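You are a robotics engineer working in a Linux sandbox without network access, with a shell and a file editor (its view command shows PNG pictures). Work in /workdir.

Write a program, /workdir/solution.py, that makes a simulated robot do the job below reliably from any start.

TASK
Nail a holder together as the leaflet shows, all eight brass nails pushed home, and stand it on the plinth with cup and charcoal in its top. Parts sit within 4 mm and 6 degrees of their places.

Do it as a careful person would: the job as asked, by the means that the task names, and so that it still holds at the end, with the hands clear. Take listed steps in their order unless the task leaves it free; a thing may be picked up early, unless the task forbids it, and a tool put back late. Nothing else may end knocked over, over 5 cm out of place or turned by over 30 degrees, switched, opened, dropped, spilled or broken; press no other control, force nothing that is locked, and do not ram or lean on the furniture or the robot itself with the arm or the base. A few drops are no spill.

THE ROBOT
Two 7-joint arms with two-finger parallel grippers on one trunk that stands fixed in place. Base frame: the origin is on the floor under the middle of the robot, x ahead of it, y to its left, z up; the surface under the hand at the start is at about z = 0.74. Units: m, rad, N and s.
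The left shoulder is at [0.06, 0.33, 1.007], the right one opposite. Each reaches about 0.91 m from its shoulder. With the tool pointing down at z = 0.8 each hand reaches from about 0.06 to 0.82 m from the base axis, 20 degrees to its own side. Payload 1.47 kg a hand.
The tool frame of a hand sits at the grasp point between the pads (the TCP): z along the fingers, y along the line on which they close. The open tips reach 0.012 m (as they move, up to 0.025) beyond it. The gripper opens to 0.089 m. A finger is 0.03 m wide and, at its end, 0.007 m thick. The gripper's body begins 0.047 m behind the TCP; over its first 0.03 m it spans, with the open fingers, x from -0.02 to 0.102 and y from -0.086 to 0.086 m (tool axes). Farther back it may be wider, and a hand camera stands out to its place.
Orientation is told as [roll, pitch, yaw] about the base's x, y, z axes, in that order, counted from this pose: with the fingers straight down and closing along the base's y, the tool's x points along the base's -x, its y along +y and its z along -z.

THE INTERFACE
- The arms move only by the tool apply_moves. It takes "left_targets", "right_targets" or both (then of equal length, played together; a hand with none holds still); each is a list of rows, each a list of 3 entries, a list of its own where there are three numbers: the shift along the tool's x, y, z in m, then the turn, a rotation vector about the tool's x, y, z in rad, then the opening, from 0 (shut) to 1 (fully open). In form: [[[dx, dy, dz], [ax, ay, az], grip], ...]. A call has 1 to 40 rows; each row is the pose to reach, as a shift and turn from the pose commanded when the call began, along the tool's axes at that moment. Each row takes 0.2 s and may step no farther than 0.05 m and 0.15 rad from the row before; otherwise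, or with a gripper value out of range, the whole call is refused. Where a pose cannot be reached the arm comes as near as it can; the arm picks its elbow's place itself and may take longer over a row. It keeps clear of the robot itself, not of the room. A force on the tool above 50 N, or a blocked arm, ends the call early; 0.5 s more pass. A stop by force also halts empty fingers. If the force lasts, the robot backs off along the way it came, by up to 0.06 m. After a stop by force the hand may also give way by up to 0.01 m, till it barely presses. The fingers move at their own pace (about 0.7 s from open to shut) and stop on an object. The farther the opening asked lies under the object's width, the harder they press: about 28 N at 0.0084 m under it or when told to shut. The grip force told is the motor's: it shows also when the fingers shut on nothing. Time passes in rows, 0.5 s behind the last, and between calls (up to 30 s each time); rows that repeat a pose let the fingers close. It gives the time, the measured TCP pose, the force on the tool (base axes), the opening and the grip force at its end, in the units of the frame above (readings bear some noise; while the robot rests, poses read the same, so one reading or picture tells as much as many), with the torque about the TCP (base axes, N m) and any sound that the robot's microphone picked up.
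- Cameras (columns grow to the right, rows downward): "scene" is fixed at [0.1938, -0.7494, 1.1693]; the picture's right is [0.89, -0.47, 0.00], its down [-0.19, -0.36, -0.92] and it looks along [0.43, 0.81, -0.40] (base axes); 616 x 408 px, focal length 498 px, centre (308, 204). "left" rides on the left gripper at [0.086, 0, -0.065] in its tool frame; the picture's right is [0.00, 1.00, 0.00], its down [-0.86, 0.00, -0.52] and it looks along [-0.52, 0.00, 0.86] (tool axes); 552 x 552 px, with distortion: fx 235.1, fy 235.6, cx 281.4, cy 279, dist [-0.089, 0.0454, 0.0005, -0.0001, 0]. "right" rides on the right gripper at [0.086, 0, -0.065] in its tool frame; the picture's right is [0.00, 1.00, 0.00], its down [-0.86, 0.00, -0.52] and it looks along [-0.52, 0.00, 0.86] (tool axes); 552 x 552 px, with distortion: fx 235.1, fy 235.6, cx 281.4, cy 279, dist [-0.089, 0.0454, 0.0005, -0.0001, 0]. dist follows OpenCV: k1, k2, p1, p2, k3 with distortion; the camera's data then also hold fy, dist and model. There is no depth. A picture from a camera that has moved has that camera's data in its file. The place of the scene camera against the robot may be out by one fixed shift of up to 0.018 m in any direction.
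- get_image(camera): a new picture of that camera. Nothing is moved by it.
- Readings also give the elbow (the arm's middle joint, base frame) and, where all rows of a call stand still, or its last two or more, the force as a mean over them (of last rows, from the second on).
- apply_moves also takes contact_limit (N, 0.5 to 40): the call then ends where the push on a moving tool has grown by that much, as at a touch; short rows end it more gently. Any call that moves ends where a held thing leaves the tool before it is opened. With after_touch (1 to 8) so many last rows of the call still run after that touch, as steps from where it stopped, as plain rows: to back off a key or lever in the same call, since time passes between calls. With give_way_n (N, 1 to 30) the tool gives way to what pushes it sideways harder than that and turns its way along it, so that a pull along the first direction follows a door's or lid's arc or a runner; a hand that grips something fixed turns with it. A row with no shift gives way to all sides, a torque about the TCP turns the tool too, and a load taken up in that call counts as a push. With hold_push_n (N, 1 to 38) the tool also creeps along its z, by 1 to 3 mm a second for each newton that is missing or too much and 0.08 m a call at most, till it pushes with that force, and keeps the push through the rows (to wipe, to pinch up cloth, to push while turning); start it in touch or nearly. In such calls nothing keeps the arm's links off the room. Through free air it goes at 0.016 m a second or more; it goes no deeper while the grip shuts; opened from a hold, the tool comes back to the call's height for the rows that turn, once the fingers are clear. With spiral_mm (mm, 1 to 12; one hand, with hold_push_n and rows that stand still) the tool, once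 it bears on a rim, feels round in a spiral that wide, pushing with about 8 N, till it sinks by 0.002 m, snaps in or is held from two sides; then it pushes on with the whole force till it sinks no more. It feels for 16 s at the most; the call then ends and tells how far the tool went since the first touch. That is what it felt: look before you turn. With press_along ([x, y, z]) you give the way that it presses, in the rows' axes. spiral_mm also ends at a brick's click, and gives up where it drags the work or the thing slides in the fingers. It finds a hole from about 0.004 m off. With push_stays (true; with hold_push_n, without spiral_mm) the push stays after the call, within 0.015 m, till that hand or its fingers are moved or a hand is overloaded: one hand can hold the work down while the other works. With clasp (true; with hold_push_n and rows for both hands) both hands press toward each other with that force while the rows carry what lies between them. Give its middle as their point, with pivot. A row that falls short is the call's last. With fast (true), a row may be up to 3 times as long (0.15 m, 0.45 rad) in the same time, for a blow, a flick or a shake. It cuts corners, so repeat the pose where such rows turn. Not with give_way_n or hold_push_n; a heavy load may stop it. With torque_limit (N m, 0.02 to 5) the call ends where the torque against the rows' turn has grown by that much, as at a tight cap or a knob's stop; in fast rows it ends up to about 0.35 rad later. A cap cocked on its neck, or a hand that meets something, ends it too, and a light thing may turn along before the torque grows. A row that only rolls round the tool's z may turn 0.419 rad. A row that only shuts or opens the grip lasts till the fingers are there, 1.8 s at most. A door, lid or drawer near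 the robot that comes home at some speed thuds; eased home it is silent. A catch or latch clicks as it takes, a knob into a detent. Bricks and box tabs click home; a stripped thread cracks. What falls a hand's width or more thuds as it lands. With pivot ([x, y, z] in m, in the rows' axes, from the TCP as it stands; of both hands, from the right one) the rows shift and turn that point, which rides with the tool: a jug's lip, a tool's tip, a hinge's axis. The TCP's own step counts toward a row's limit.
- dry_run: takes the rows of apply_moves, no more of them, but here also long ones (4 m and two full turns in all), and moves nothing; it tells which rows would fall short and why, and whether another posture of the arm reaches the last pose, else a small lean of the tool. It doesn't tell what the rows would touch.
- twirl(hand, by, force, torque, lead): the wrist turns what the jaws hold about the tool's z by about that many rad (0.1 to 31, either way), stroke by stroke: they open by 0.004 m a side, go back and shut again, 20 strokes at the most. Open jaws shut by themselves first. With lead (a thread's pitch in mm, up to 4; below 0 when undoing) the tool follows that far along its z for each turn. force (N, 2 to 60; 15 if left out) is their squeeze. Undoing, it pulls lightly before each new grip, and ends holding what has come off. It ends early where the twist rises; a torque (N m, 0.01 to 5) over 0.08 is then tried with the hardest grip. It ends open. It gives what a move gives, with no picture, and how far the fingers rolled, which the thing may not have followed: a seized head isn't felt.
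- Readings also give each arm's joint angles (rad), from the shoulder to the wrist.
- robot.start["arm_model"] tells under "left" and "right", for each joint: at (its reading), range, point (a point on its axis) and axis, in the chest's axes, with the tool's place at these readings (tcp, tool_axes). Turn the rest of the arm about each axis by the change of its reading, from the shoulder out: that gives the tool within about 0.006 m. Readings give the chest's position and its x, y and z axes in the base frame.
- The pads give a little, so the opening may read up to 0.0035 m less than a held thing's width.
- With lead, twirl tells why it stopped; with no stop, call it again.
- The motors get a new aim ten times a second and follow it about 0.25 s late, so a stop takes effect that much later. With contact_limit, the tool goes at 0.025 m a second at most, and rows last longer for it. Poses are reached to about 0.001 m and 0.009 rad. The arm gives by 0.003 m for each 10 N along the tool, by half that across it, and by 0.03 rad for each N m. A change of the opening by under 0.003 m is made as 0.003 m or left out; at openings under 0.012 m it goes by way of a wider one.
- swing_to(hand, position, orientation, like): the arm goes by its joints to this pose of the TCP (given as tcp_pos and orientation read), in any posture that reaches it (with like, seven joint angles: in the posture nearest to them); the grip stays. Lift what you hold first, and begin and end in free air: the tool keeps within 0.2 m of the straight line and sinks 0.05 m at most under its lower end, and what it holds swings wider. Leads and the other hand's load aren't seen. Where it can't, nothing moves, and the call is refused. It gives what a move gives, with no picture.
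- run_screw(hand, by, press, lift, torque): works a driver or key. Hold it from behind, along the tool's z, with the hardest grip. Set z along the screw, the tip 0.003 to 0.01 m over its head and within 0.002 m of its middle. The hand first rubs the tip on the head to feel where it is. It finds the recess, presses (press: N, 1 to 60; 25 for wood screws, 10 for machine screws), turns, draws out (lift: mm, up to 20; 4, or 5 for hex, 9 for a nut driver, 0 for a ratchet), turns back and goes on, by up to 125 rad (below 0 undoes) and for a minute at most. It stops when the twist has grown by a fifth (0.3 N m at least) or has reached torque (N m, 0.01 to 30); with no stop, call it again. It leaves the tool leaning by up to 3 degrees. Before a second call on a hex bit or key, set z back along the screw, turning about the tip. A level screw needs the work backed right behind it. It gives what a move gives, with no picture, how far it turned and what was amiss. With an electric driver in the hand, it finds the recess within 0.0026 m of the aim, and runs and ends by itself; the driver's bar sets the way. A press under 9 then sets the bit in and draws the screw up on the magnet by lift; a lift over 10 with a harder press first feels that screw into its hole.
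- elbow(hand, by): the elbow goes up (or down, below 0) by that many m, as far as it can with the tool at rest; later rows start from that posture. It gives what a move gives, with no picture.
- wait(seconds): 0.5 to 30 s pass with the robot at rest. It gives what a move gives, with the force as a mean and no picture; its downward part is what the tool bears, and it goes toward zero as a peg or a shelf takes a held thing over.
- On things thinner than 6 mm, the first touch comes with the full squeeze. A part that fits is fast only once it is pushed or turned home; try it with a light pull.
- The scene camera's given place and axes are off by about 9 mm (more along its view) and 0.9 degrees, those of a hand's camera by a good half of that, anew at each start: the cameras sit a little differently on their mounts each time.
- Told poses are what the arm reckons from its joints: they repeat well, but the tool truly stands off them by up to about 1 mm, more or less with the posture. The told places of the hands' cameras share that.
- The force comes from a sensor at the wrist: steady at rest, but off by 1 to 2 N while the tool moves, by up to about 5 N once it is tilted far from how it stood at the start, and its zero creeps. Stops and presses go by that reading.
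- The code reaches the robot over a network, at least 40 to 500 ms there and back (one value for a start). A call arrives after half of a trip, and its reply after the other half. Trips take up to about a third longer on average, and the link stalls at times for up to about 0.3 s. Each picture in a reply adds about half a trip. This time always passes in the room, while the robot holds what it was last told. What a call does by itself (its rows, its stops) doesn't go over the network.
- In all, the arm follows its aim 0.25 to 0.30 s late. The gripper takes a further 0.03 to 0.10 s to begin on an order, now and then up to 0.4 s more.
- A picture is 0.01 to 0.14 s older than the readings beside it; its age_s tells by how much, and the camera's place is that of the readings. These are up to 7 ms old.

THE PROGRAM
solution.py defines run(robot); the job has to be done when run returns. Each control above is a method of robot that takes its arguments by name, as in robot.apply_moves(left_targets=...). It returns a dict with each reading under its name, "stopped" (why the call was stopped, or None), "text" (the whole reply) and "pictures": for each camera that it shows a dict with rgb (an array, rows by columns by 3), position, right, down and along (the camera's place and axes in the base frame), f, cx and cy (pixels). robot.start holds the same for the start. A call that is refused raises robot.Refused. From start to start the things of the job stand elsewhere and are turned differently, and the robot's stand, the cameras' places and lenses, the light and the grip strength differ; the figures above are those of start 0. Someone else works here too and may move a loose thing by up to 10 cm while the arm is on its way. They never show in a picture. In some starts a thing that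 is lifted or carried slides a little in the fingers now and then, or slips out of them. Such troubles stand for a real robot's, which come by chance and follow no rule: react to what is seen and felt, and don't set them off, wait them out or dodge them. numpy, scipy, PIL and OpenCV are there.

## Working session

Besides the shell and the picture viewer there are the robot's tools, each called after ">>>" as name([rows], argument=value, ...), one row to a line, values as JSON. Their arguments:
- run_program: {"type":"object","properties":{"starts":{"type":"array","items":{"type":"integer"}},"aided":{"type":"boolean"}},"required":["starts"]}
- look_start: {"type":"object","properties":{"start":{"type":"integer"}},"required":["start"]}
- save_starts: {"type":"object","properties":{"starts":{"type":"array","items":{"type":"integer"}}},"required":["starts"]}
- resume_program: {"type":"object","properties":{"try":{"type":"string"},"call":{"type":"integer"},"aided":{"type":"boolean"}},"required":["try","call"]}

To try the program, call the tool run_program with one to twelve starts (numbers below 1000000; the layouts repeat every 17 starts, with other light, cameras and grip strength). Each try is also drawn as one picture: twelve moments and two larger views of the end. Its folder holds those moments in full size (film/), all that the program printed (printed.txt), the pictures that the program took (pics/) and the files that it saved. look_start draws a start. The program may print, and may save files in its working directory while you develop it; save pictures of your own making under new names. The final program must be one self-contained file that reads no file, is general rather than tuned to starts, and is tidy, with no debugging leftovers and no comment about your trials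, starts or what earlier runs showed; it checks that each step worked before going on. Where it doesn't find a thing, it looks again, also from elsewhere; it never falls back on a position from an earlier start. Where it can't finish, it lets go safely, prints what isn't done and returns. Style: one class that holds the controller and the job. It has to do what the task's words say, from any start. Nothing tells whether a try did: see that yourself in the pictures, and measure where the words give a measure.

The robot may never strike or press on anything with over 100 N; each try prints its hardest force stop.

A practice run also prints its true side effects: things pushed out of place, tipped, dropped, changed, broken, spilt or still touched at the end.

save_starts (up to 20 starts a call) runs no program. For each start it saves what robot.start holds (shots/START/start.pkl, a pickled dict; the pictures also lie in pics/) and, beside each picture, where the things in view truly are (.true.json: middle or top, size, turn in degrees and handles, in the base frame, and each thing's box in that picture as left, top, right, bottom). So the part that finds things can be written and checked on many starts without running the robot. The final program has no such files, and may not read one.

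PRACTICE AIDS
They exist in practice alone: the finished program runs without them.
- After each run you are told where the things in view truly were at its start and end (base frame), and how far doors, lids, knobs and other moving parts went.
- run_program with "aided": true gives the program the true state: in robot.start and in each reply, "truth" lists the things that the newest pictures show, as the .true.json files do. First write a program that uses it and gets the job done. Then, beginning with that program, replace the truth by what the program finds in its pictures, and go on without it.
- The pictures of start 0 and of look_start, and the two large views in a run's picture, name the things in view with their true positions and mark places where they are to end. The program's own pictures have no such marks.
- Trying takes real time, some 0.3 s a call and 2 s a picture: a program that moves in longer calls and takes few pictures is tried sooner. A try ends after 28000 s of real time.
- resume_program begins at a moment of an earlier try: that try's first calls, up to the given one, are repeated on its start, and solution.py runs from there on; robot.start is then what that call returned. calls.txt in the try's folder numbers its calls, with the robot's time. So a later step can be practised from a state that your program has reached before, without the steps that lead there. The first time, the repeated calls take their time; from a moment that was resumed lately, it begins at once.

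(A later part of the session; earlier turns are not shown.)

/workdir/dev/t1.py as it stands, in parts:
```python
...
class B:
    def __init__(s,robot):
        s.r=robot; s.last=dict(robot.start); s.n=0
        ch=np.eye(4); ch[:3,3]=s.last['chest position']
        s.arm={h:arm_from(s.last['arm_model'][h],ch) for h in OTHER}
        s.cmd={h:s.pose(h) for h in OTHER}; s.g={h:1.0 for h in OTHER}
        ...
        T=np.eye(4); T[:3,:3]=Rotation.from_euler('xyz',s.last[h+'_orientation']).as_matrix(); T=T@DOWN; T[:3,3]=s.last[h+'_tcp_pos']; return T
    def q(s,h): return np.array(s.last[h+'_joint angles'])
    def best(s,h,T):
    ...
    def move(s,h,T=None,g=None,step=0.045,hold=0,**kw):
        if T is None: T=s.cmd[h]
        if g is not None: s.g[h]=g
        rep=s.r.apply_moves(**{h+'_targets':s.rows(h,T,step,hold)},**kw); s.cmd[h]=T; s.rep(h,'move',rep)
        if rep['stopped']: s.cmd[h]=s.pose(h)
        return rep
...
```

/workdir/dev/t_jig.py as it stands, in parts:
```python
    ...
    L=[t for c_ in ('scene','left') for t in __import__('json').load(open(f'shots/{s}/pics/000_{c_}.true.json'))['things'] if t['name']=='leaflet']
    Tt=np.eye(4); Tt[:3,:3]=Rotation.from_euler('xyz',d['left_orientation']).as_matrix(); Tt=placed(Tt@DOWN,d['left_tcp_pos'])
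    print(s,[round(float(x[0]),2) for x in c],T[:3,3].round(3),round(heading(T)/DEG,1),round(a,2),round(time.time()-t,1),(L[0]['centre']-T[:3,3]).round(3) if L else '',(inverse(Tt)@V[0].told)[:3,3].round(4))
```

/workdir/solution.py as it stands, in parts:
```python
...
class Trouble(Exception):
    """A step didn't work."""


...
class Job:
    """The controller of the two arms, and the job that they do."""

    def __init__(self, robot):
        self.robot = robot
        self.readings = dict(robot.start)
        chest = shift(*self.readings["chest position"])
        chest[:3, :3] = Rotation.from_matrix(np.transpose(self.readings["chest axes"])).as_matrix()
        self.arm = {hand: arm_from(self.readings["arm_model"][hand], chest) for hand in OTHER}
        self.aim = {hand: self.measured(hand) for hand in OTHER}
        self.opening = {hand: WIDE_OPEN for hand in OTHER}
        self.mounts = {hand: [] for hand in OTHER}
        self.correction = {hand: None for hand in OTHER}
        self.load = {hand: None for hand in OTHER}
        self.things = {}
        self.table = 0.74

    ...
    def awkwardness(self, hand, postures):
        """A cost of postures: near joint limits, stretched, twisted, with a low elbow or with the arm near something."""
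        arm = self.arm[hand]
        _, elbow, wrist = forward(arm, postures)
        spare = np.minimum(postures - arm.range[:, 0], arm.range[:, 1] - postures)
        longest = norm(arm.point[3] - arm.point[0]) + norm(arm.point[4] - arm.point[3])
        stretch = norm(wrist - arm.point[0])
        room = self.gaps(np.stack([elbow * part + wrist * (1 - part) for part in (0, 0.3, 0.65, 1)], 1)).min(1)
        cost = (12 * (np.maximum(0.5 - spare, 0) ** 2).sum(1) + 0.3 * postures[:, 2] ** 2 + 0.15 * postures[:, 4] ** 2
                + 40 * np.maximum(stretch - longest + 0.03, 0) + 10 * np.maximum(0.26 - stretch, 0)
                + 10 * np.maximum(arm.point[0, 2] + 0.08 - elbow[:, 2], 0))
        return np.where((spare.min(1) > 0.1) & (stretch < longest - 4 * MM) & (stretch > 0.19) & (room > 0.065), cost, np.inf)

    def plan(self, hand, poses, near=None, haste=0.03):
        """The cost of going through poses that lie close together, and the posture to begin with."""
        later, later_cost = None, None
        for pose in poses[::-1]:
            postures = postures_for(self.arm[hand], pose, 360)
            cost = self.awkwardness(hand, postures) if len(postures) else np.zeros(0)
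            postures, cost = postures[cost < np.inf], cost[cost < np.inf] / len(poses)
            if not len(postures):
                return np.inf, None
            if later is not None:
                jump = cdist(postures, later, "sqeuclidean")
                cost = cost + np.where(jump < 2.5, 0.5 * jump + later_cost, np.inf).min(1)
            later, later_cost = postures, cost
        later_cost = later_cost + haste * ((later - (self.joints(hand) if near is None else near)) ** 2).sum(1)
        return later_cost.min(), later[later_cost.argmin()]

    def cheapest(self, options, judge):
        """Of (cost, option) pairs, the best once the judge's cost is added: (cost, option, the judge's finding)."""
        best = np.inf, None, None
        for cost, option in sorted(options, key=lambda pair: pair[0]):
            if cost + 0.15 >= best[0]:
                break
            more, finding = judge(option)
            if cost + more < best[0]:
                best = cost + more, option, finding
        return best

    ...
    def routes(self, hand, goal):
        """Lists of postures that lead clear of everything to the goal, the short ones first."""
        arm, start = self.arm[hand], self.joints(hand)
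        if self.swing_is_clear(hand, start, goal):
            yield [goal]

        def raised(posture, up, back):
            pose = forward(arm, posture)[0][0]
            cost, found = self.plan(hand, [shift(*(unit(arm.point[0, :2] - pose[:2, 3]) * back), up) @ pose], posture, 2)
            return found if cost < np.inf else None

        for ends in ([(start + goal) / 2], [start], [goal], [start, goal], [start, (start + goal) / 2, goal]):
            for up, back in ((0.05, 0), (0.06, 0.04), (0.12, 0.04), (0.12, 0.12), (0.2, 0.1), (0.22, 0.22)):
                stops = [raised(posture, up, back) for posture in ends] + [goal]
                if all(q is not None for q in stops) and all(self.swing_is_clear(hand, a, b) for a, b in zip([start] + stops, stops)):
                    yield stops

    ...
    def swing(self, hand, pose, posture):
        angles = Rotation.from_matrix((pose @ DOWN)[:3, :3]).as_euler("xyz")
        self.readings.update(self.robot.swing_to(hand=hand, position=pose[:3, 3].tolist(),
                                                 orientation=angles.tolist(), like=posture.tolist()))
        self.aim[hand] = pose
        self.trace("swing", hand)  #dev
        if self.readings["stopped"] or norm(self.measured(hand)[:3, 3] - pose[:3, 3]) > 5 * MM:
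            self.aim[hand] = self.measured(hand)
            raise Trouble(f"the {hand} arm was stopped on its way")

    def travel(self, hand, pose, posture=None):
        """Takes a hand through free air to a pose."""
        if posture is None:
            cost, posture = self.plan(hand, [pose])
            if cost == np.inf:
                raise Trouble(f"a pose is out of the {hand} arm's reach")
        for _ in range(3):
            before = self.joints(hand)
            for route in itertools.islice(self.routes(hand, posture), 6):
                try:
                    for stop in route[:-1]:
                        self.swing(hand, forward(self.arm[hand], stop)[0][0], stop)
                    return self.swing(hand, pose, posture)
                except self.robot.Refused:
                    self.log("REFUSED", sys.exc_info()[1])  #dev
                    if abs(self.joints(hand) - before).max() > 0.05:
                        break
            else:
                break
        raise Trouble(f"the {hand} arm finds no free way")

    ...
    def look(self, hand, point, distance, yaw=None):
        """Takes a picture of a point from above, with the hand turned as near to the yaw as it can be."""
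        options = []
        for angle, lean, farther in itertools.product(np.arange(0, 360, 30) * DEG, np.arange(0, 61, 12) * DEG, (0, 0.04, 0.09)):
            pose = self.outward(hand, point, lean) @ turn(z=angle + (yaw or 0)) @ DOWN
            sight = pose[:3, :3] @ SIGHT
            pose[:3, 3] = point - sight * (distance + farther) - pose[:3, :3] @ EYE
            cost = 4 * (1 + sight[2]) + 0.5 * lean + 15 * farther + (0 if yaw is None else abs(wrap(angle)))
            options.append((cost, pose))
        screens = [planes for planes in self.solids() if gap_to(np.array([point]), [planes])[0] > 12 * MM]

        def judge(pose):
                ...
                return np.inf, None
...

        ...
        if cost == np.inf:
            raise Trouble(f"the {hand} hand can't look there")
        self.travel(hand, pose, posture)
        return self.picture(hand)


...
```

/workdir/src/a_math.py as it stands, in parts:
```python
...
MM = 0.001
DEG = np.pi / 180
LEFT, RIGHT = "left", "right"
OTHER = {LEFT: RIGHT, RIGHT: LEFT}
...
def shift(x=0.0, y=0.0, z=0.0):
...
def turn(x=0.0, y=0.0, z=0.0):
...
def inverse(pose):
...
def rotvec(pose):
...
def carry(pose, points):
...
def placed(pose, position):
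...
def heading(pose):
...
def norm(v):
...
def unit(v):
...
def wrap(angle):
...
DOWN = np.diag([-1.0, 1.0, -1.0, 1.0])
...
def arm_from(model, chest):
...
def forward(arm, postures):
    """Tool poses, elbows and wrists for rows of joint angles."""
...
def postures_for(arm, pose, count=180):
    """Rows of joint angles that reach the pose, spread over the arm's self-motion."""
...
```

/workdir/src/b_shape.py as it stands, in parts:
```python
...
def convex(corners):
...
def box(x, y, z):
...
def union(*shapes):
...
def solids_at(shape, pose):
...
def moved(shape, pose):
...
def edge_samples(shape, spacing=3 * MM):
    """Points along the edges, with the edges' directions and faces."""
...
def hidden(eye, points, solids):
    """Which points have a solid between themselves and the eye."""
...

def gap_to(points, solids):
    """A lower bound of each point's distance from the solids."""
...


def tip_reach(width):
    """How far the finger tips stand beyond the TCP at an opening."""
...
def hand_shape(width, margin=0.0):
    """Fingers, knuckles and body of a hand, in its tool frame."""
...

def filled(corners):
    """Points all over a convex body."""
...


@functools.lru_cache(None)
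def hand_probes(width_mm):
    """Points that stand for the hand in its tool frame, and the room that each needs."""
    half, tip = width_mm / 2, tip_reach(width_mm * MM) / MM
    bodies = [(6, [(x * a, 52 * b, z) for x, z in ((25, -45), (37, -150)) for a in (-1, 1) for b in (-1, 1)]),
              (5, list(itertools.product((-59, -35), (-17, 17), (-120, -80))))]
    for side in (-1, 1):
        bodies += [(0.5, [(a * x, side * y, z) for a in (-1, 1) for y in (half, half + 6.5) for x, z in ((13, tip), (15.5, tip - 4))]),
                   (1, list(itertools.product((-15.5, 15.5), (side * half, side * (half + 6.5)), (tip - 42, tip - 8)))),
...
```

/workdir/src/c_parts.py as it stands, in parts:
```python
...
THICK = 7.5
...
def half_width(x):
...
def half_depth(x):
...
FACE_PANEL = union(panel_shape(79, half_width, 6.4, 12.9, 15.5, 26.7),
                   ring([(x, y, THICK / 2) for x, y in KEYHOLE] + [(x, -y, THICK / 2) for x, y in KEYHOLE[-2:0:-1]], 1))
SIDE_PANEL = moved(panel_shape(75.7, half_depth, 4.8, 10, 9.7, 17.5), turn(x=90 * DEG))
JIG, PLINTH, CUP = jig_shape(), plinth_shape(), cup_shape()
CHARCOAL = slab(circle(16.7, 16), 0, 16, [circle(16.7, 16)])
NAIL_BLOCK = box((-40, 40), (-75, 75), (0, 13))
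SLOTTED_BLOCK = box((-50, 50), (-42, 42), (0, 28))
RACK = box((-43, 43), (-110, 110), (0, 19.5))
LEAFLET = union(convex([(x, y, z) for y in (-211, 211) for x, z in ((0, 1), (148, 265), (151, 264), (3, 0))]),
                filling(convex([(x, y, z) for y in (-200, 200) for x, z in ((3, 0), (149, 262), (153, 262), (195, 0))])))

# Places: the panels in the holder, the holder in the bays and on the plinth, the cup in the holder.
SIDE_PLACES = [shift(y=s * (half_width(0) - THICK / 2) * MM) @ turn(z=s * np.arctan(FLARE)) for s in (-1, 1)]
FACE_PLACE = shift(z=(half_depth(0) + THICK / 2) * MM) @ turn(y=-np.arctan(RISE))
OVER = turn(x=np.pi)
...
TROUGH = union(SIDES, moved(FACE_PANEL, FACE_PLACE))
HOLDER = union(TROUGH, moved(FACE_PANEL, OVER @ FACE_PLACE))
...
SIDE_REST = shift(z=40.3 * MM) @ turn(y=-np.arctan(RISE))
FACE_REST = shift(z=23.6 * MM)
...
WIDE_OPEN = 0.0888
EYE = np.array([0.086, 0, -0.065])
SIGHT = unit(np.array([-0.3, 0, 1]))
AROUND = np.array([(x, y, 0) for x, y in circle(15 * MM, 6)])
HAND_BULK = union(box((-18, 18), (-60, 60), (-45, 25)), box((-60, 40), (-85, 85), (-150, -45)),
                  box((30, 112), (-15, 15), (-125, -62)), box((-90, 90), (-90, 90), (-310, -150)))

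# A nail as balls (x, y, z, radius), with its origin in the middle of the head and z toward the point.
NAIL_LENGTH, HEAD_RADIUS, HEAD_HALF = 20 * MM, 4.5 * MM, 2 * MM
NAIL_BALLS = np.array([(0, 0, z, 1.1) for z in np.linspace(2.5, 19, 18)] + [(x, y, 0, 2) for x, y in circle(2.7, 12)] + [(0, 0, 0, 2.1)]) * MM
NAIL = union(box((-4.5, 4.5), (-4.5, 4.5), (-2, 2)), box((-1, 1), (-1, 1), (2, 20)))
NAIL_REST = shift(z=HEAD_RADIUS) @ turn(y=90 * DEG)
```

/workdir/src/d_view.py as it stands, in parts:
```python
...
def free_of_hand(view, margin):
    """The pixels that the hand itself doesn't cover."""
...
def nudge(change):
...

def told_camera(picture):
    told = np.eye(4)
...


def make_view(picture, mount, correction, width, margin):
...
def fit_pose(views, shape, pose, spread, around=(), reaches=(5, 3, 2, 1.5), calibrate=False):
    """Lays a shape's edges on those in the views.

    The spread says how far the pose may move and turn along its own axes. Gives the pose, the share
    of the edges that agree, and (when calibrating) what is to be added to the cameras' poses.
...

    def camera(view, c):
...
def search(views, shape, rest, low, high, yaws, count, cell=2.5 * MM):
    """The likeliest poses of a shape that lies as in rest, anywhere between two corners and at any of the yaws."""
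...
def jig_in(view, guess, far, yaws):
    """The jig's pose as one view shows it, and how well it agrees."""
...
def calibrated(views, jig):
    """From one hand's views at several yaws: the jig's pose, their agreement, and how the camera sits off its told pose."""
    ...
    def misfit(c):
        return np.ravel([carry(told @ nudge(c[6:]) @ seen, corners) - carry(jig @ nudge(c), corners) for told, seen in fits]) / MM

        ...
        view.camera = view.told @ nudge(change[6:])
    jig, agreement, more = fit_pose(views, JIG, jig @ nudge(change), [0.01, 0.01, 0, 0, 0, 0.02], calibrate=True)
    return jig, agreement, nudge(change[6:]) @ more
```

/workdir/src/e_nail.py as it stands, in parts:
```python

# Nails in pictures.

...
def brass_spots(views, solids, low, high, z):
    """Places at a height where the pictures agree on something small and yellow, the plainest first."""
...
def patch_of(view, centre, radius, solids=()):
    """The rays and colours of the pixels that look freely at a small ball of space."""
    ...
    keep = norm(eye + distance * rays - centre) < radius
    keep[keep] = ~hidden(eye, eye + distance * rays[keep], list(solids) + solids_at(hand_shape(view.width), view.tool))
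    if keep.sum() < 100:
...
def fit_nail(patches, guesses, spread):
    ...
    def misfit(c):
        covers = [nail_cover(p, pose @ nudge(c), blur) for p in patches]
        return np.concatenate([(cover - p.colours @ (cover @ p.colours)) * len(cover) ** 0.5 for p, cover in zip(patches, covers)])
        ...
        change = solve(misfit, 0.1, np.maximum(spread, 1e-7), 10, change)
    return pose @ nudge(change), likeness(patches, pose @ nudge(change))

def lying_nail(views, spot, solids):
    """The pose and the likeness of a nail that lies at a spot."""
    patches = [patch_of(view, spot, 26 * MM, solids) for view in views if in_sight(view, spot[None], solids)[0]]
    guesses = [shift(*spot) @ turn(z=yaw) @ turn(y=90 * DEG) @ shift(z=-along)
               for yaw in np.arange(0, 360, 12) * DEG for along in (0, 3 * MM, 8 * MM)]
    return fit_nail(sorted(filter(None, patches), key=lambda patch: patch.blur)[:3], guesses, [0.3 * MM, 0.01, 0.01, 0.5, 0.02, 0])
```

View /workdir/tmp/m.png

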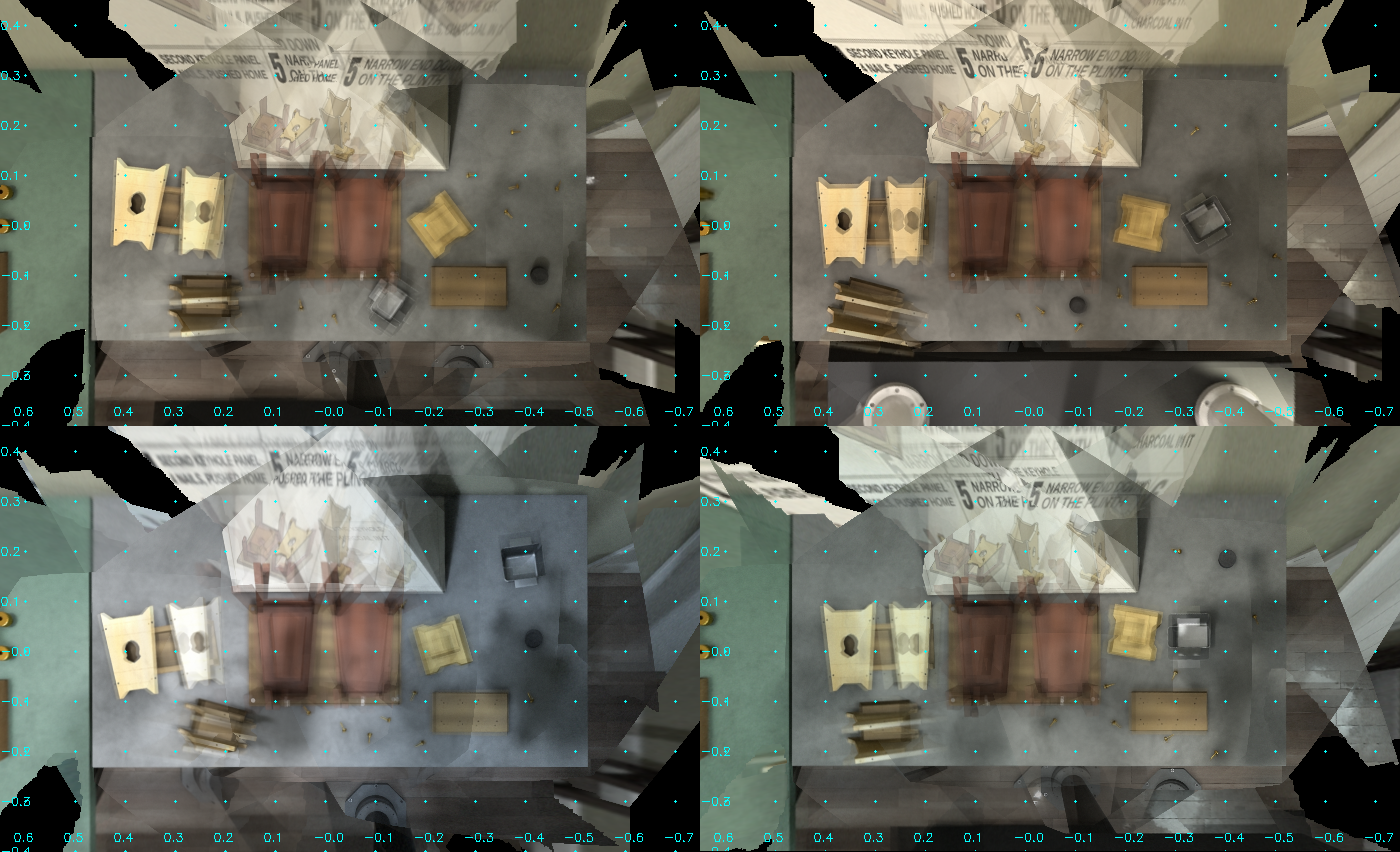

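```bash
cd /workdir && python3 - <<'EOF'
import re
# --- shapes
s=open('src/b_shape.py').read()
s=s.replace('''def filled(corners):''','''@functools.lru_cache(None)
def whole_hand(width_mm):
    """A hand with its camera, its cable and the wrist."""
    return union(hand_shape(width_mm * MM), box((-62, -30), (-20, 20), (-123, -77)), box((30, 116), (-22, 22), (-122, -57)),
                 convex([(55 * np.cos(a), 55 * np.sin(a), z) for a in np.arange(8) * np.pi / 4 for z in (-150, -330)]))


def filled(corners):''')
s=s.replace('''def gap_to(points, solids):''','''def grown(solids, margin):
    return [planes - [0, 0, 0, margin] for planes in solids]


def gap_to(points, solids):''')
open('src/b_shape.py','w').write(s)

s=open('src/c_parts.py').read()
a=s.index("HAND_BULK = union"); b=s.index("\n# A nail as balls")
s=s[:a]+s[b:]
s=s.replace('''# Places: the panels''','''# The table top round the jig, which is screwed to it, and what borders on it: the wall and the next bench.
TABLE = np.array([(-0.23, -0.52), (0.3, 0.46)])
BORDERS = union(box((295, 400), (-900, 900), (0, 900)), box((-300, 300), (550, 900), (0, 60)), box((-300, 300), (720, 900), (0, 280)))

# Places: the panels''')
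open('src/c_parts.py','w').write(s)

# --- views: changes along the base axes
s=open('src/d_view.py').read()
s=s.replace('''def told_camera(picture):''','''def nudged(pose, change):
    """A pose shifted along the base axes and turned about its own origin."""
    return placed(turn(*change[3:6]) @ pose, pose[:3, 3] + change[:3])


def told_camera(picture):''')
s=s.replace("pose @ nudge(c)","nudged(pose, c)").replace("pose @ nudge(change)","nudged(pose, change)")
s=s.replace("jig @ nudge(c)","nudged(jig, c)").replace("jig @ nudge(change)","nudged(jig, change)")
s=s.replace("along its own axes","along the base axes")
open('src/d_view.py','w').write(s)

s=open('src/e_nail.py').read()
s=s.replace("pose @ nudge(c)","nudged(pose, c)").replace("pose @ nudge(change)","nudged(pose, change)")
s=s.replace("[0.3 * MM, 0.01, 0.01, 0.5, 0.02, 0]","[0.01, 0.01, 0, 0, 0, 0.5]")
s=s.replace("patch_of(view, spot, 26 * MM, solids)","patch_of(view, spot, 26 * MM, grown(solids, 2 * MM))")
s=s.replace("eye + distance * rays[keep], list","eye + (distance + radius) * rays[keep], list")
open('src/e_nail.py','w').write(s)
EOF
cat > src/e_ways.py <<'EOF'


# Ways to hold the things. A grip has the tool's pose in the thing's frame, the width held and the opening to come with.

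def grips_at(frame, width, opening, leans=(0,), cost=0.0, strain=3.0):
    """Grips whose finger tips go as deep as a frame's origin, along its z, and close along its y."""
    grips = []
    for lean, half_turn in itertools.product(np.array(leans) * DEG, (0, np.pi)):
        back = (11 * abs(np.sin(lean)) - 4 * (1 - np.cos(lean))) * MM
        tool = frame @ shift(z=-back) @ turn(y=lean) @ turn(z=half_turn) @ shift(z=-tip_reach(width * MM))
        grips.append(SimpleNamespace(tool=tool, width=width * MM, opening=min(opening * MM, WIDE_OPEN), cost=cost + strain * abs(lean)))
    return grips


def both_ways(*angles):
    return [0] + [side * angle for angle in angles for side in (-1, 1)]


def at_mm(x=0.0, y=0.0, z=0.0):
    return shift(x * MM, y * MM, z * MM)


def edge_grips(place, depth):
    """On the faces of a side panel, over its upper edge."""
    return [grip for x in (0, -20, -35) for grip in
            grips_at(place @ at_mm(x, 0, half_depth(x) - depth) @ DOWN, THICK, 24, both_ways(10, 20, 30), -x / 25)]


def face_panel_grips():
    return [grip for side in (np.eye(4), OVER) for grip in
            grips_at(side @ at_mm(-24, 0, 1.2 - THICK / 2) @ DOWN, 2 * half_width(-9), 89, both_ways(5, 10), strain=12)]


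def body_grips(place):
    """Across the holder, from over a keyhole panel."""
    return grips_at(place @ at_mm(-26, 0, half_depth(-26) + THICK - 26) @ DOWN, 2 * half_width(-11), 89, both_ways(10, 20, 30))


def rim_grips():
    """On a wall of the holder, from its wide end."""
    walls = SIDE_PLACES + [side @ FACE_PLACE @ turn(x=90 * DEG) for side in (np.eye(4), OVER)]
    return [grip for wall in walls for grip in grips_at(wall @ at_mm(40) @ turn(y=-90 * DEG), THICK, 22, both_ways(10, 20, 30))]


def cup_grips():
    return (grips_at(at_mm(z=34) @ DOWN, 71, 86, both_ways(8, 16), 1) +
            grips_at(at_mm(z=32) @ turn(z=90 * DEG) @ DOWN, 84, 89, both_ways(8, 16)))


def deep_cup_grips():
    return grips_at(at_mm(z=20) @ DOWN, 71, 86, both_ways(15, 30, 45))


def charcoal_grips():
    return [grip for yaw in np.arange(0, 180, 15) * DEG for grip in
            grips_at(at_mm(z=6) @ turn(z=yaw) @ DOWN, 33.4, 42, both_ways(8, 16, 28, 40))]


def nail_grips():
    """On the shank of a lying nail with the head standing out, and on the head from behind."""
    grips = []
    for roll in np.array(both_ways(5, 10)) * DEG:
        frame = turn(z=roll) @ at_mm(3.7 - 11 * abs(roll), 0, 22) @ turn(y=90 * DEG)
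        grips += grips_at(frame, 2, 8, (-5, 0, 5, 10), 8 * abs(roll), 6)
    for spin, lean in itertools.product((0, np.pi / 2), both_ways(8, 16, 24)):
        deeper = 11 * abs(np.sin(lean * DEG))
        grips += grips_at(turn(z=spin) @ at_mm(z=2.5 + deeper), 9, 16, [lean], strain=6)
    return grips


def rough_nail_grips():
    """On the head of a lying nail from any side, or from end to end."""
    grips = []
    for yaw, aside, lean, roll in itertools.product(both_ways(15, 30, 45) + [90], both_ways(11), both_ways(12, 24, 36), both_ways(12)):
        if lean * aside > 0 or not lean:
            sine, cosine = np.sin(yaw * DEG), np.cos(yaw * DEG)
            head = 4.5 * cosine + 2 * abs(sine)
            low, high = min(-head, 20 * sine), max(head, 20 * sine)
            opening = high - low + 4
            frame = (turn(x=yaw * DEG) @ at_mm(3.7 - (opening / 2 + 7) * abs(roll * DEG), (low + high) / 2) @ turn(z=roll * DEG)
                     @ turn(y=90 * DEG) @ at_mm(aside * np.cos(lean * DEG)))
            if not roll or abs(yaw) < 20:
                grips += grips_at(frame, 22 if yaw == 90 else 9, opening, [lean], min(abs(yaw), 40) / 20 + abs(aside) / 20 + abs(roll) / 8)
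    return grips


def kind_of(shape, rests=(np.eye(4),), turns=360, grips=(), rough=()):
    return SimpleNamespace(shape=shape, rests=rests, yaws=np.arange(0, turns, 4) * DEG, grips=grips, rough=rough or grips)


KINDS = {
    "leaflet": kind_of(LEAFLET),
    "nail block": kind_of(NAIL_BLOCK, turns=180),
    "plinth": kind_of(PLINTH, turns=180),
    "cup": kind_of(CUP, turns=180, grips=cup_grips(), rough=cup_grips() + deep_cup_grips()),
    "charcoal": kind_of(CHARCOAL, turns=1, grips=charcoal_grips()),
    "side panel": kind_of(SIDE_PANEL, [SIDE_REST], grips=edge_grips(np.eye(4), 19)),
    "keyhole panel": kind_of(FACE_PANEL, [FACE_REST], grips=face_panel_grips()),
    "nail": kind_of(NAIL, [NAIL_REST], grips=nail_grips(), rough=rough_nail_grips()),
    "trough": kind_of(TROUGH, grips=body_grips(np.eye(4)) + [g for place in SIDE_PLACES for g in edge_grips(place @ OVER, 25)]),
    "holder": kind_of(HOLDER, grips=body_grips(np.eye(4)) + body_grips(OVER) + rim_grips()),
}
EOF
cat > src/f_job.py <<'EOF'


class Trouble(Exception):
    """A step didn't work."""


def thing(name, shape, pose):
    return SimpleNamespace(name=name, shape=shape, pose=pose, size=norm(shape.corners).max(), kind=KINDS.get(name.rstrip(" 0123456789")))


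def hand_at(pose, width):
    return thing("hand", whole_hand(int(round(width / MM))), pose)


def solids_of(items):
    return [planes for item in items for planes in solids_at(item.shape, item.pose)]


def gaps(points, items):
    """How far points are from the things, up to 0.1 m."""
    out = np.full(points.shape[:-1], 0.1)
    for item in items:
        near = norm(points - item.pose[:3, 3]) < item.size + 0.1
        if near.any():
            out[near] = np.minimum(out[near], gap_to(carry(inverse(item.pose), points[near]), item.shape.solids))
    return out


def clearance(poses, width, items, load=None):
    """The room to spare between the things and a hand with its load, at each of the poses."""
    points, room = hand_probes(int(round(width / MM)))
    if load:
        outline = np.vstack([load.shape.corners, edge_samples(load.shape, 15 * MM).points])
        points, room = np.vstack([points, carry(load.pose, outline)]), np.r_[room, np.zeros(len(outline))]
    return (gaps(np.array([carry(pose, points) for pose in poses]), items) - room).min(1)


def cheapest(options, judge):
    """Of (cost, option) pairs, the best once the judge's cost is added: (cost, option, the judge's finding)."""
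    best = np.inf, None, None
    for cost, option in sorted(options, key=lambda pair: pair[0]):
        if cost + 0.15 >= best[0]:
            break
        more, finding = judge(option)
        if cost + more < best[0]:
            best = cost + more, option, finding
    return best


def apart(a, b):
    """The distance and the angle between two poses."""
    return norm(a[:3, 3] - b[:3, 3]), norm(rotvec(inverse(a) @ b))


def close(a, b, distance, angle):
    return np.less(apart(a, b), (distance, angle)).all()


class Job:
    """The controller of the two arms, and the job that they do."""

    def __init__(self, robot):
        self.robot = robot
        self.readings = dict(robot.start)
        chest = shift(*self.readings["chest position"])
        chest[:3, :3] = Rotation.from_matrix(np.transpose(self.readings["chest axes"])).as_matrix()
        self.arm = {hand: arm_from(self.readings["arm_model"][hand], chest) for hand in OTHER}
        self.aim = {hand: self.measured(hand) for hand in OTHER}
        self.opening = {hand: WIDE_OPEN for hand in OTHER}
        self.mounts = {hand: [] for hand in OTHER}
        self.correction = {hand: None for hand in OTHER}
        self.load = {hand: None for hand in OTHER}
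        self.things = {}
        self.note("table", box((-2000, 2000), (-2000, 2000), (-500, 0)), shift(z=TABLE_TOP))

    # Readings

    def measured(self, hand):
        pose = np.eye(4)
        pose[:3, :3] = Rotation.from_euler("xyz", self.readings[hand + "_orientation"]).as_matrix()
        return placed(pose @ DOWN, self.readings[hand + "_tcp_pos"])

    def joints(self, hand):
        return np.array(self.readings[hand + "_joint angles"])

    def width(self, hand):
        return self.readings[hand + "_width"]

    def force(self, hand):
        return np.array(self.readings[hand + "_force"])

    # What is where

    def note(self, name, shape, pose):
        self.things[name] = thing(name, shape, pose)

    def others(self, *names):
        return [item for name, item in self.things.items() if name not in names]

    def bulk(self, hand, pose=None):
        """A hand and its load as things, where it is or at another pose."""
        pose, load = self.aim[hand] if pose is None else pose, self.load[hand]
        return [hand_at(pose, self.width(hand))] + ([thing(load.name, load.shape, pose @ load.pose)] if load else [])

    def obstacles(self, hand):
        return self.others() + self.bulk(OTHER[hand])

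    def room(self, hand, poses):
        return clearance(poses, self.width(hand), self.obstacles(hand), self.load[hand])

    # Planning

    def awkwardness(self, hand, postures):
        """A cost of postures: near joint limits, stretched, twisted, with a low elbow or with the arm near something."""
        arm = self.arm[hand]
        _, elbow, wrist = forward(arm, postures)
        spare = np.minimum(postures - arm.range[:, 0], arm.range[:, 1] - postures)
        longest = norm(arm.point[3] - arm.point[0]) + norm(arm.point[4] - arm.point[3])
        stretch = norm(wrist - arm.point[0])
        room = gaps(np.stack([elbow * part + wrist * (1 - part) for part in (0, 0.4, 1)], 1), self.others()).min(1)
        cost = (12 * (np.maximum(0.5 - spare, 0) ** 2).sum(1) + 0.3 * postures[:, 2] ** 2 + 0.15 * postures[:, 4] ** 2
                + 40 * np.maximum(stretch - longest + 0.03, 0) + 10 * np.maximum(0.26 - stretch, 0)
                + 10 * np.maximum(arm.point[0, 2] + 0.08 - elbow[:, 2], 0))
        return np.where((spare.min(1) > 0.1) & (stretch < longest - 4 * MM) & (stretch > 0.19) & (room > 0.065), cost, np.inf)

    def plan(self, hand, poses, near=None, haste=0.03):
        """The cost of going through poses that lie close together, and the posture to begin with."""
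        later, later_cost = None, None
        for pose in poses[::-1]:
            postures = postures_for(self.arm[hand], pose, 360)
            cost = self.awkwardness(hand, postures) if len(postures) else np.zeros(0)
            postures, cost = postures[cost < np.inf], cost[cost < np.inf] / len(poses)
            if not len(postures):
                return np.inf, None
            if later is not None:
                jump = cdist(postures, later, "sqeuclidean")
                cost = cost + np.where(jump < 2.5, 0.5 * jump + later_cost, np.inf).min(1)
            later, later_cost = postures, cost
        later_cost = later_cost + haste * ((later - (self.joints(hand) if near is None else near)) ** 2).sum(1)
        return later_cost.min(), later[later_cost.argmin()]

    def swing_is_clear(self, hand, start, end):
        parts = np.linspace(0, 1, 7 + int(5 * abs(end - start).max()))
        poses, _, wrists = forward(self.arm[hand], start + parts[:, None] * (end - start))
        room = np.minimum(self.room(hand, poses), gaps(wrists, self.obstacles(hand)) - 0.06)
        way = np.r_[0, np.cumsum(norm(np.diff(poses[:, :3, 3], axis=0)))] + 0.03 * parts * abs(end - start).max()
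        needed = np.minimum(np.minimum(room[0] + 0.15 * way, room[-1] + 0.15 * (way[-1] - way)) - 3 * MM, 15 * MM)
        return (room >= needed).all()

    def routes(self, hand, goal):
        """Lists of postures that lead clear of everything to the goal, the short ones first."""
        arm, start = self.arm[hand], self.joints(hand)
        if self.swing_is_clear(hand, start, goal):
            yield [goal]

        def raised(posture, up, back):
            pose = forward(arm, posture)[0][0]
            cost, found = self.plan(hand, [shift(*(unit(arm.point[0, :2] - pose[:2, 3]) * back), up) @ pose], posture, 2)
            return found if cost < np.inf else None

        for ends in ([(start + goal) / 2], [start], [goal], [start, goal], [start, (start + goal) / 2, goal]):
            for up, back in ((0.05, 0), (0.06, 0.04), (0.12, 0.04), (0.12, 0.12), (0.2, 0.1), (0.22, 0.22)):
                stops = [raised(posture, up, back) for posture in ends] + [goal]
                if all(q is not None for q in stops) and all(self.swing_is_clear(hand, a, b) for a, b in zip([start] + stops, stops)):
                    yield stops

    def above(self, hand, pose, least):
        """The lowest pose over a pose where the hand and its load are in free air."""
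        poses = [shift(z=rise) @ pose for rise in np.arange(least, 0.16, 0.01)]
        free = clearance(poses, self.width(hand), self.others(), self.load[hand]) > 14 * MM
        return poses[free.argmax() if free.any() else -1]

    # Moving

    def swing(self, hand, pose, posture):
        angles = Rotation.from_matrix((pose @ DOWN)[:3, :3]).as_euler("xyz")
        self.readings.update(self.robot.swing_to(hand=hand, position=pose[:3, 3].tolist(),
                                                 orientation=angles.tolist(), like=posture.tolist()))
        self.aim[hand] = pose
        self.trace("swing", hand)  #dev
        if self.readings["stopped"] or not close(self.measured(hand), pose, 5 * MM, 0.05):
            self.aim[hand] = self.measured(hand)
            raise Trouble(f"the {hand} arm was stopped on its way")
        self.check_hold(hand)

    def travel(self, hand, pose, *onward):
        """Takes a hand through free air to a pose, in a posture that also suits the poses onward."""
        cost, posture = self.plan(hand, [pose, *onward])
        if cost == np.inf:
            raise Trouble(f"a pose is out of the {hand} arm's reach")
        for _ in range(3):
            before = self.joints(hand)
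            for route in itertools.islice(self.routes(hand, posture), 6):
                try:
                    for stop in route[:-1]:
                        self.swing(hand, forward(self.arm[hand], stop)[0][0], stop)
                    return self.swing(hand, pose, posture)
                except self.robot.Refused:
                    self.log("REFUSED", sys.exc_info()[1])  #dev
                    if abs(self.joints(hand) - before).max() > 0.05:
                        break
            else:
                break
        raise Trouble(f"the {hand} arm finds no free way")

    def move(self, hand, pose, creep=0.0, step=1.2 * MM, **options):
        """Moves a hand straight to a pose, the last stretch in short steps. Tells whether nothing stopped it."""
        change = inverse(self.aim[hand]) @ pose
        way, angle = change[:3, 3], rotvec(change)
        slow = min(1.0, creep / max(norm(way), 1e-6))
        brisk = int(np.ceil((1 - slow) * max(norm(angle) / 0.1, norm(way) / 0.02, 0.5)))
        parts = np.r_[np.linspace(0, 1 - slow, brisk + 1)[1:],
                      np.linspace(1 - slow, 1, min(int(np.ceil(slow * max(norm(way) / step, norm(angle) / 0.03, 0.5))), 40 - brisk) + 1)[1:]]
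        rows = [[(way * part).tolist(), (angle * part).tolist(), self.opening[hand] / WIDE_OPEN] for part in parts]
        self.readings.update(self.robot.apply_moves(**{hand + "_targets": rows}, **options))
        self.aim[hand] = pose
        self.trace("move", hand)  #dev
        arrived = not self.readings["stopped"] and close(self.measured(hand), pose, 15 * MM, 0.1)
        if not arrived:
            self.aim[hand] = self.measured(hand)
        self.check_hold(hand)
        return arrived

    def set_fingers(self, hand, width):
        width = float(np.clip(width, 0, WIDE_OPEN))
        if width != self.opening[hand]:
            self.opening[hand] = width
            self.move(hand, self.aim[hand])
        return self.width(hand)

    def check_hold(self, hand):
        load = self.load[hand]
        if load and self.width(hand) < load.width / 2:
            self.load[hand] = None
            self.note(load.name, load.shape, self.aim[hand] @ load.pose)
            raise Trouble(f"the {load.name} slipped out of the {hand} hand")

    # Seeing

    def picture(self, hand):
        picture = self.robot.get_image(camera=hand)["pictures"][hand]
        self.mounts[hand].append(inverse(self.measured(hand)) @ told_camera(picture))
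        mount = np.mean(self.mounts[hand], 0)
        mount[:3, :3] = Rotation.from_matrix(mount[:3, :3]).as_matrix()
        known = self.correction[hand] is not None
        view = make_view(picture, mount, self.correction[hand] if known else np.eye(4), self.width(hand), (2.5 if known else 8) * MM)
        self.aim[hand] = view.tool
        self.keep(hand, picture, view)  #dev
        return view

    def face(self, hand, point, distance, direction, turns, avoid=(), stay=False):
        """Takes a hand's camera to where it sees a point along a direction, with the tool in one of the (cost, turn) pairs."""
        def fault(pose):
            ray = point - carry(pose, EYE)
            return 15 * abs(norm(ray) - distance) + 4 * (1 - unit(ray) @ direction) + 12 * (1 - unit(ray) @ pose[:3, :3] @ SIGHT)

        def judge(pose):
            if clearance([pose], self.width(hand), avoid)[0] < 30 * MM or self.room(hand, [pose])[0] < 12 * MM:
                return np.inf, None
            return self.plan(hand, [pose])[0] + 3 * hidden(carry(pose, EYE), point + AROUND, screens).mean(), None

        screens = [planes for planes in solids_of(self.others() + list(avoid)) if gap_to(point[None], [planes])[0] > 6 * MM]
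        options = [(-0.8, self.aim[hand])] if stay else []
        for (cost, pose), farther in itertools.product(turns, (0, 0.04, 0.09, 0.16)):
            options.append((cost, placed(pose, point - pose[:3, :3] @ (SIGHT * (distance + farther) + EYE))))
        cost, pose, _ = cheapest([(cost + fault(pose), pose) for cost, pose in options], judge)
        if cost == np.inf:
            raise Trouble(f"the {hand} hand can't look there")
        if pose is not self.aim[hand]:
            self.travel(hand, pose)

    def look(self, hand, point, distance, yaw):
        """Takes a picture of a point from above, with the hand turned as near to the yaw as it can be."""
        x, y = unit(point[:2] - self.arm[hand].point[0, :2])
        turns = [(0.5 * lean + abs(wrap(angle)), turn(y * lean, -x * lean) @ turn(z=yaw + angle) @ DOWN)
                 for angle in np.arange(0, 360, 30) * DEG for lean in np.arange(0, 61, 12) * DEG]
        self.face(hand, point, distance, [0, 0, -1], turns)
        return self.picture(hand)

    def watch(self, hand, point, distance, *partner_poses):
        """Stands a hand by on its own side, with its camera on the point where its partner is going to work."""
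        side = np.sign(self.arm[hand].point[0, 1])
        turns = [(0, turn(z=side * azimuth * DEG) @ turn(y=lean * DEG) @ turn(z=yaw * DEG) @ DOWN)
                 for azimuth in (70, 90, 115, 140) for lean in (15, 30, 45, 60) for yaw in (0, 90, 180, 270)]
        avoid = [item for pose in partner_poses for item in self.bulk(OTHER[hand], pose)]
        self.face(hand, point, distance, unit(np.array([0.1, -side, -0.8])), turns, avoid, stay=True)
        self.set_fingers(hand, WIDE_OPEN)
EOF
python3 - <<'EOF'
s=open('/workdir/src/c_parts.py').read()
s=s.replace("TABLE = np.array(","TABLE_TOP = 0.74\nTABLE = np.array(")
open('/workdir/src/c_parts.py','w').write(s)
EOF
cat > src/g_find.py <<'EOF'

    # Finding

    def find_jig(self):
        view = self.picture(LEFT)
        for point in ((0.55, 0.1), (0.65, 0.25), (0.45, -0.05), None):
            guess = search([view], JIG, shift(z=TABLE_TOP), (0.3, -0.3), (0.9, 0.45), np.arange(-30, 31, 2) * DEG, 1, 4 * MM)[0][1]
            if jig_in(view, guess, 0.02, np.arange(-2, 3) * DEG)[1] > 0.45:
                return guess
            if point:
                view = self.look(LEFT, np.r_[point, TABLE_TOP], 0.42, 0)
        raise Trouble("the jig isn't to be seen")

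    def survey(self):
        """Looks the table over, calibrates both cameras on the jig and finds the things."""
        jig = self.find_jig()
        self.note("jig", JIG, jig)
        self.note("borders", BORDERS, jig)
        self.note("unseen", union(box((-300, 400), (-600, 600), (0, 90)), moved(LEAFLET, shift(0.1))), jig)
        views = {LEFT: [], RIGHT: []}
        for hand, x, y, distance, yaw in SURVEY:
            views[hand].append(self.look(hand, carry(jig, [x, y, 0.02]), distance, yaw * DEG))
        for hand in (RIGHT, LEFT):
            nearest = sorted(views[hand], key=lambda view: norm(view.camera[:2, 3] - jig[:2, 3]))[:4]
            jig, agreement, self.correction[hand] = calibrated(nearest, jig)
            self.log("calibrated", hand, agreement, jig, self.correction[hand])  #dev
            if agreement < 0.5:
                raise Trouble(f"the {hand} camera can't be calibrated on the jig")
            for view in views[hand]:
                view.camera = view.told @ self.correction[hand]
                view.free = free_of_hand(view, 2.5 * MM)
        del self.things["unseen"]
        self.note("jig", JIG, jig)
        self.note("borders", BORDERS, jig)
        views = views[LEFT] + views[RIGHT]
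        foot = search(views, LEAFLET, shift(z=TABLE_TOP), carry(jig, [0.05, -0.2, 0]), carry(jig, [0.25, 0.2, 0]),
                      heading(jig) + np.arange(-10, 11, 2) * DEG, 1, 5 * MM)[0][1]
        self.note("leaflet", LEAFLET, fit_pose(views, LEAFLET, foot, LYING, solids_at(JIG, jig))[0])
        for name in ("keyhole panel 1", "keyhole panel 2", "side panel 1", "side panel 2", "plinth", "nail block", "cup", "charcoal"):
            if not self.locate(name, views, *(jig[:2, 3] + TABLE)):
                raise Trouble(f"the {name} isn't to be seen")
        for name, shape, panel in (("rack", RACK, "keyhole panel"), ("slotted block", SLOTTED_BLOCK, "side panel")):
            first, second = self.things[panel + " 1"].pose, self.things[panel + " 2"].pose
            self.note(name, shape, shift(*(first[:2, 3] + second[:2, 3]) / 2, TABLE_TOP) @ turn(z=heading(first)))
        self.locate_nails(views, *(jig[:2, 3] + TABLE))

    def locate(self, name, views, low, high):
        """Searches the views for a thing that rests between two corners. Tells whether it is there."""
        kind, others = KINDS[name.rstrip(" 12")], self.others(name, "rack", "slotted block")
        best = 0.2
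        for rest in kind.rests:
            for score, pose in search(views, kind.shape, shift(z=TABLE_TOP) @ rest, low, high, kind.yaws, 10):
                if score * 0.95 > best:
                    pose, agreement, _ = fit_pose(views, kind.shape, pose, LYING, solids_of(others), (4, 2, 1.5))
                    core = carry(pose, 0.7 * kind.shape.corners + 0.3 * kind.shape.corners.mean(0))
                    if score * agreement > best and gaps(core, others).min() > 0:
                        best = score * agreement
                        self.note(name, kind.shape, pose)
        self.log("located", name, best, self.things[name].pose if best > 0.2 else None)  #dev
        return best > 0.2

    def locate_nails(self, views, low, high):
        solids = solids_of(self.others("table"))
        for n, (plainness, spot) in enumerate(brass_spots(views, solids, low, high, TABLE_TOP + HEAD_RADIUS)[:8]):
            pose, like = lying_nail(views, spot, solids)
            self.log("nail", n + 1, plainness, like, pose)  #dev
            self.note(f"nail {n + 1}", NAIL, pose)
EOF
cat >> src/e_ways.py <<'EOF'

# How far a fit may move a pose along and about the base axes.
LYING = [0.01, 0.01, 0.001, 0.002, 0.002, 0.1]
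LOOSE = [0.01, 0.01, 0.01, 0.1, 0.1, 0.1]

# The first looks over the table: hand, place from the jig's middle, distance and yaw.
SURVEY = [(RIGHT, -0.1, -0.33, 0.25, 0), (RIGHT, 0.11, -0.36, 0.25, 180), (RIGHT, 0, -0.3, 0.25, 90),
          (LEFT, -0.1, 0.02, 0.26, 0), (LEFT, 0, 0, 0.25, 90), (LEFT, -0.04, 0.04, 0.25, 180), (LEFT, 0, 0.05, 0.25, 270),
          (LEFT, -0.04, 0.3, 0.27, 270), (LEFT, -0.04, 0.33, 0.29, 180),
          (RIGHT, -0.04, -0.15, 0.25, 90), (RIGHT, -0.11, -0.08, 0.25, 180), (RIGHT, -0.11, -0.12, 0.25, 290)]
EOF
```

```text
(no output)
```

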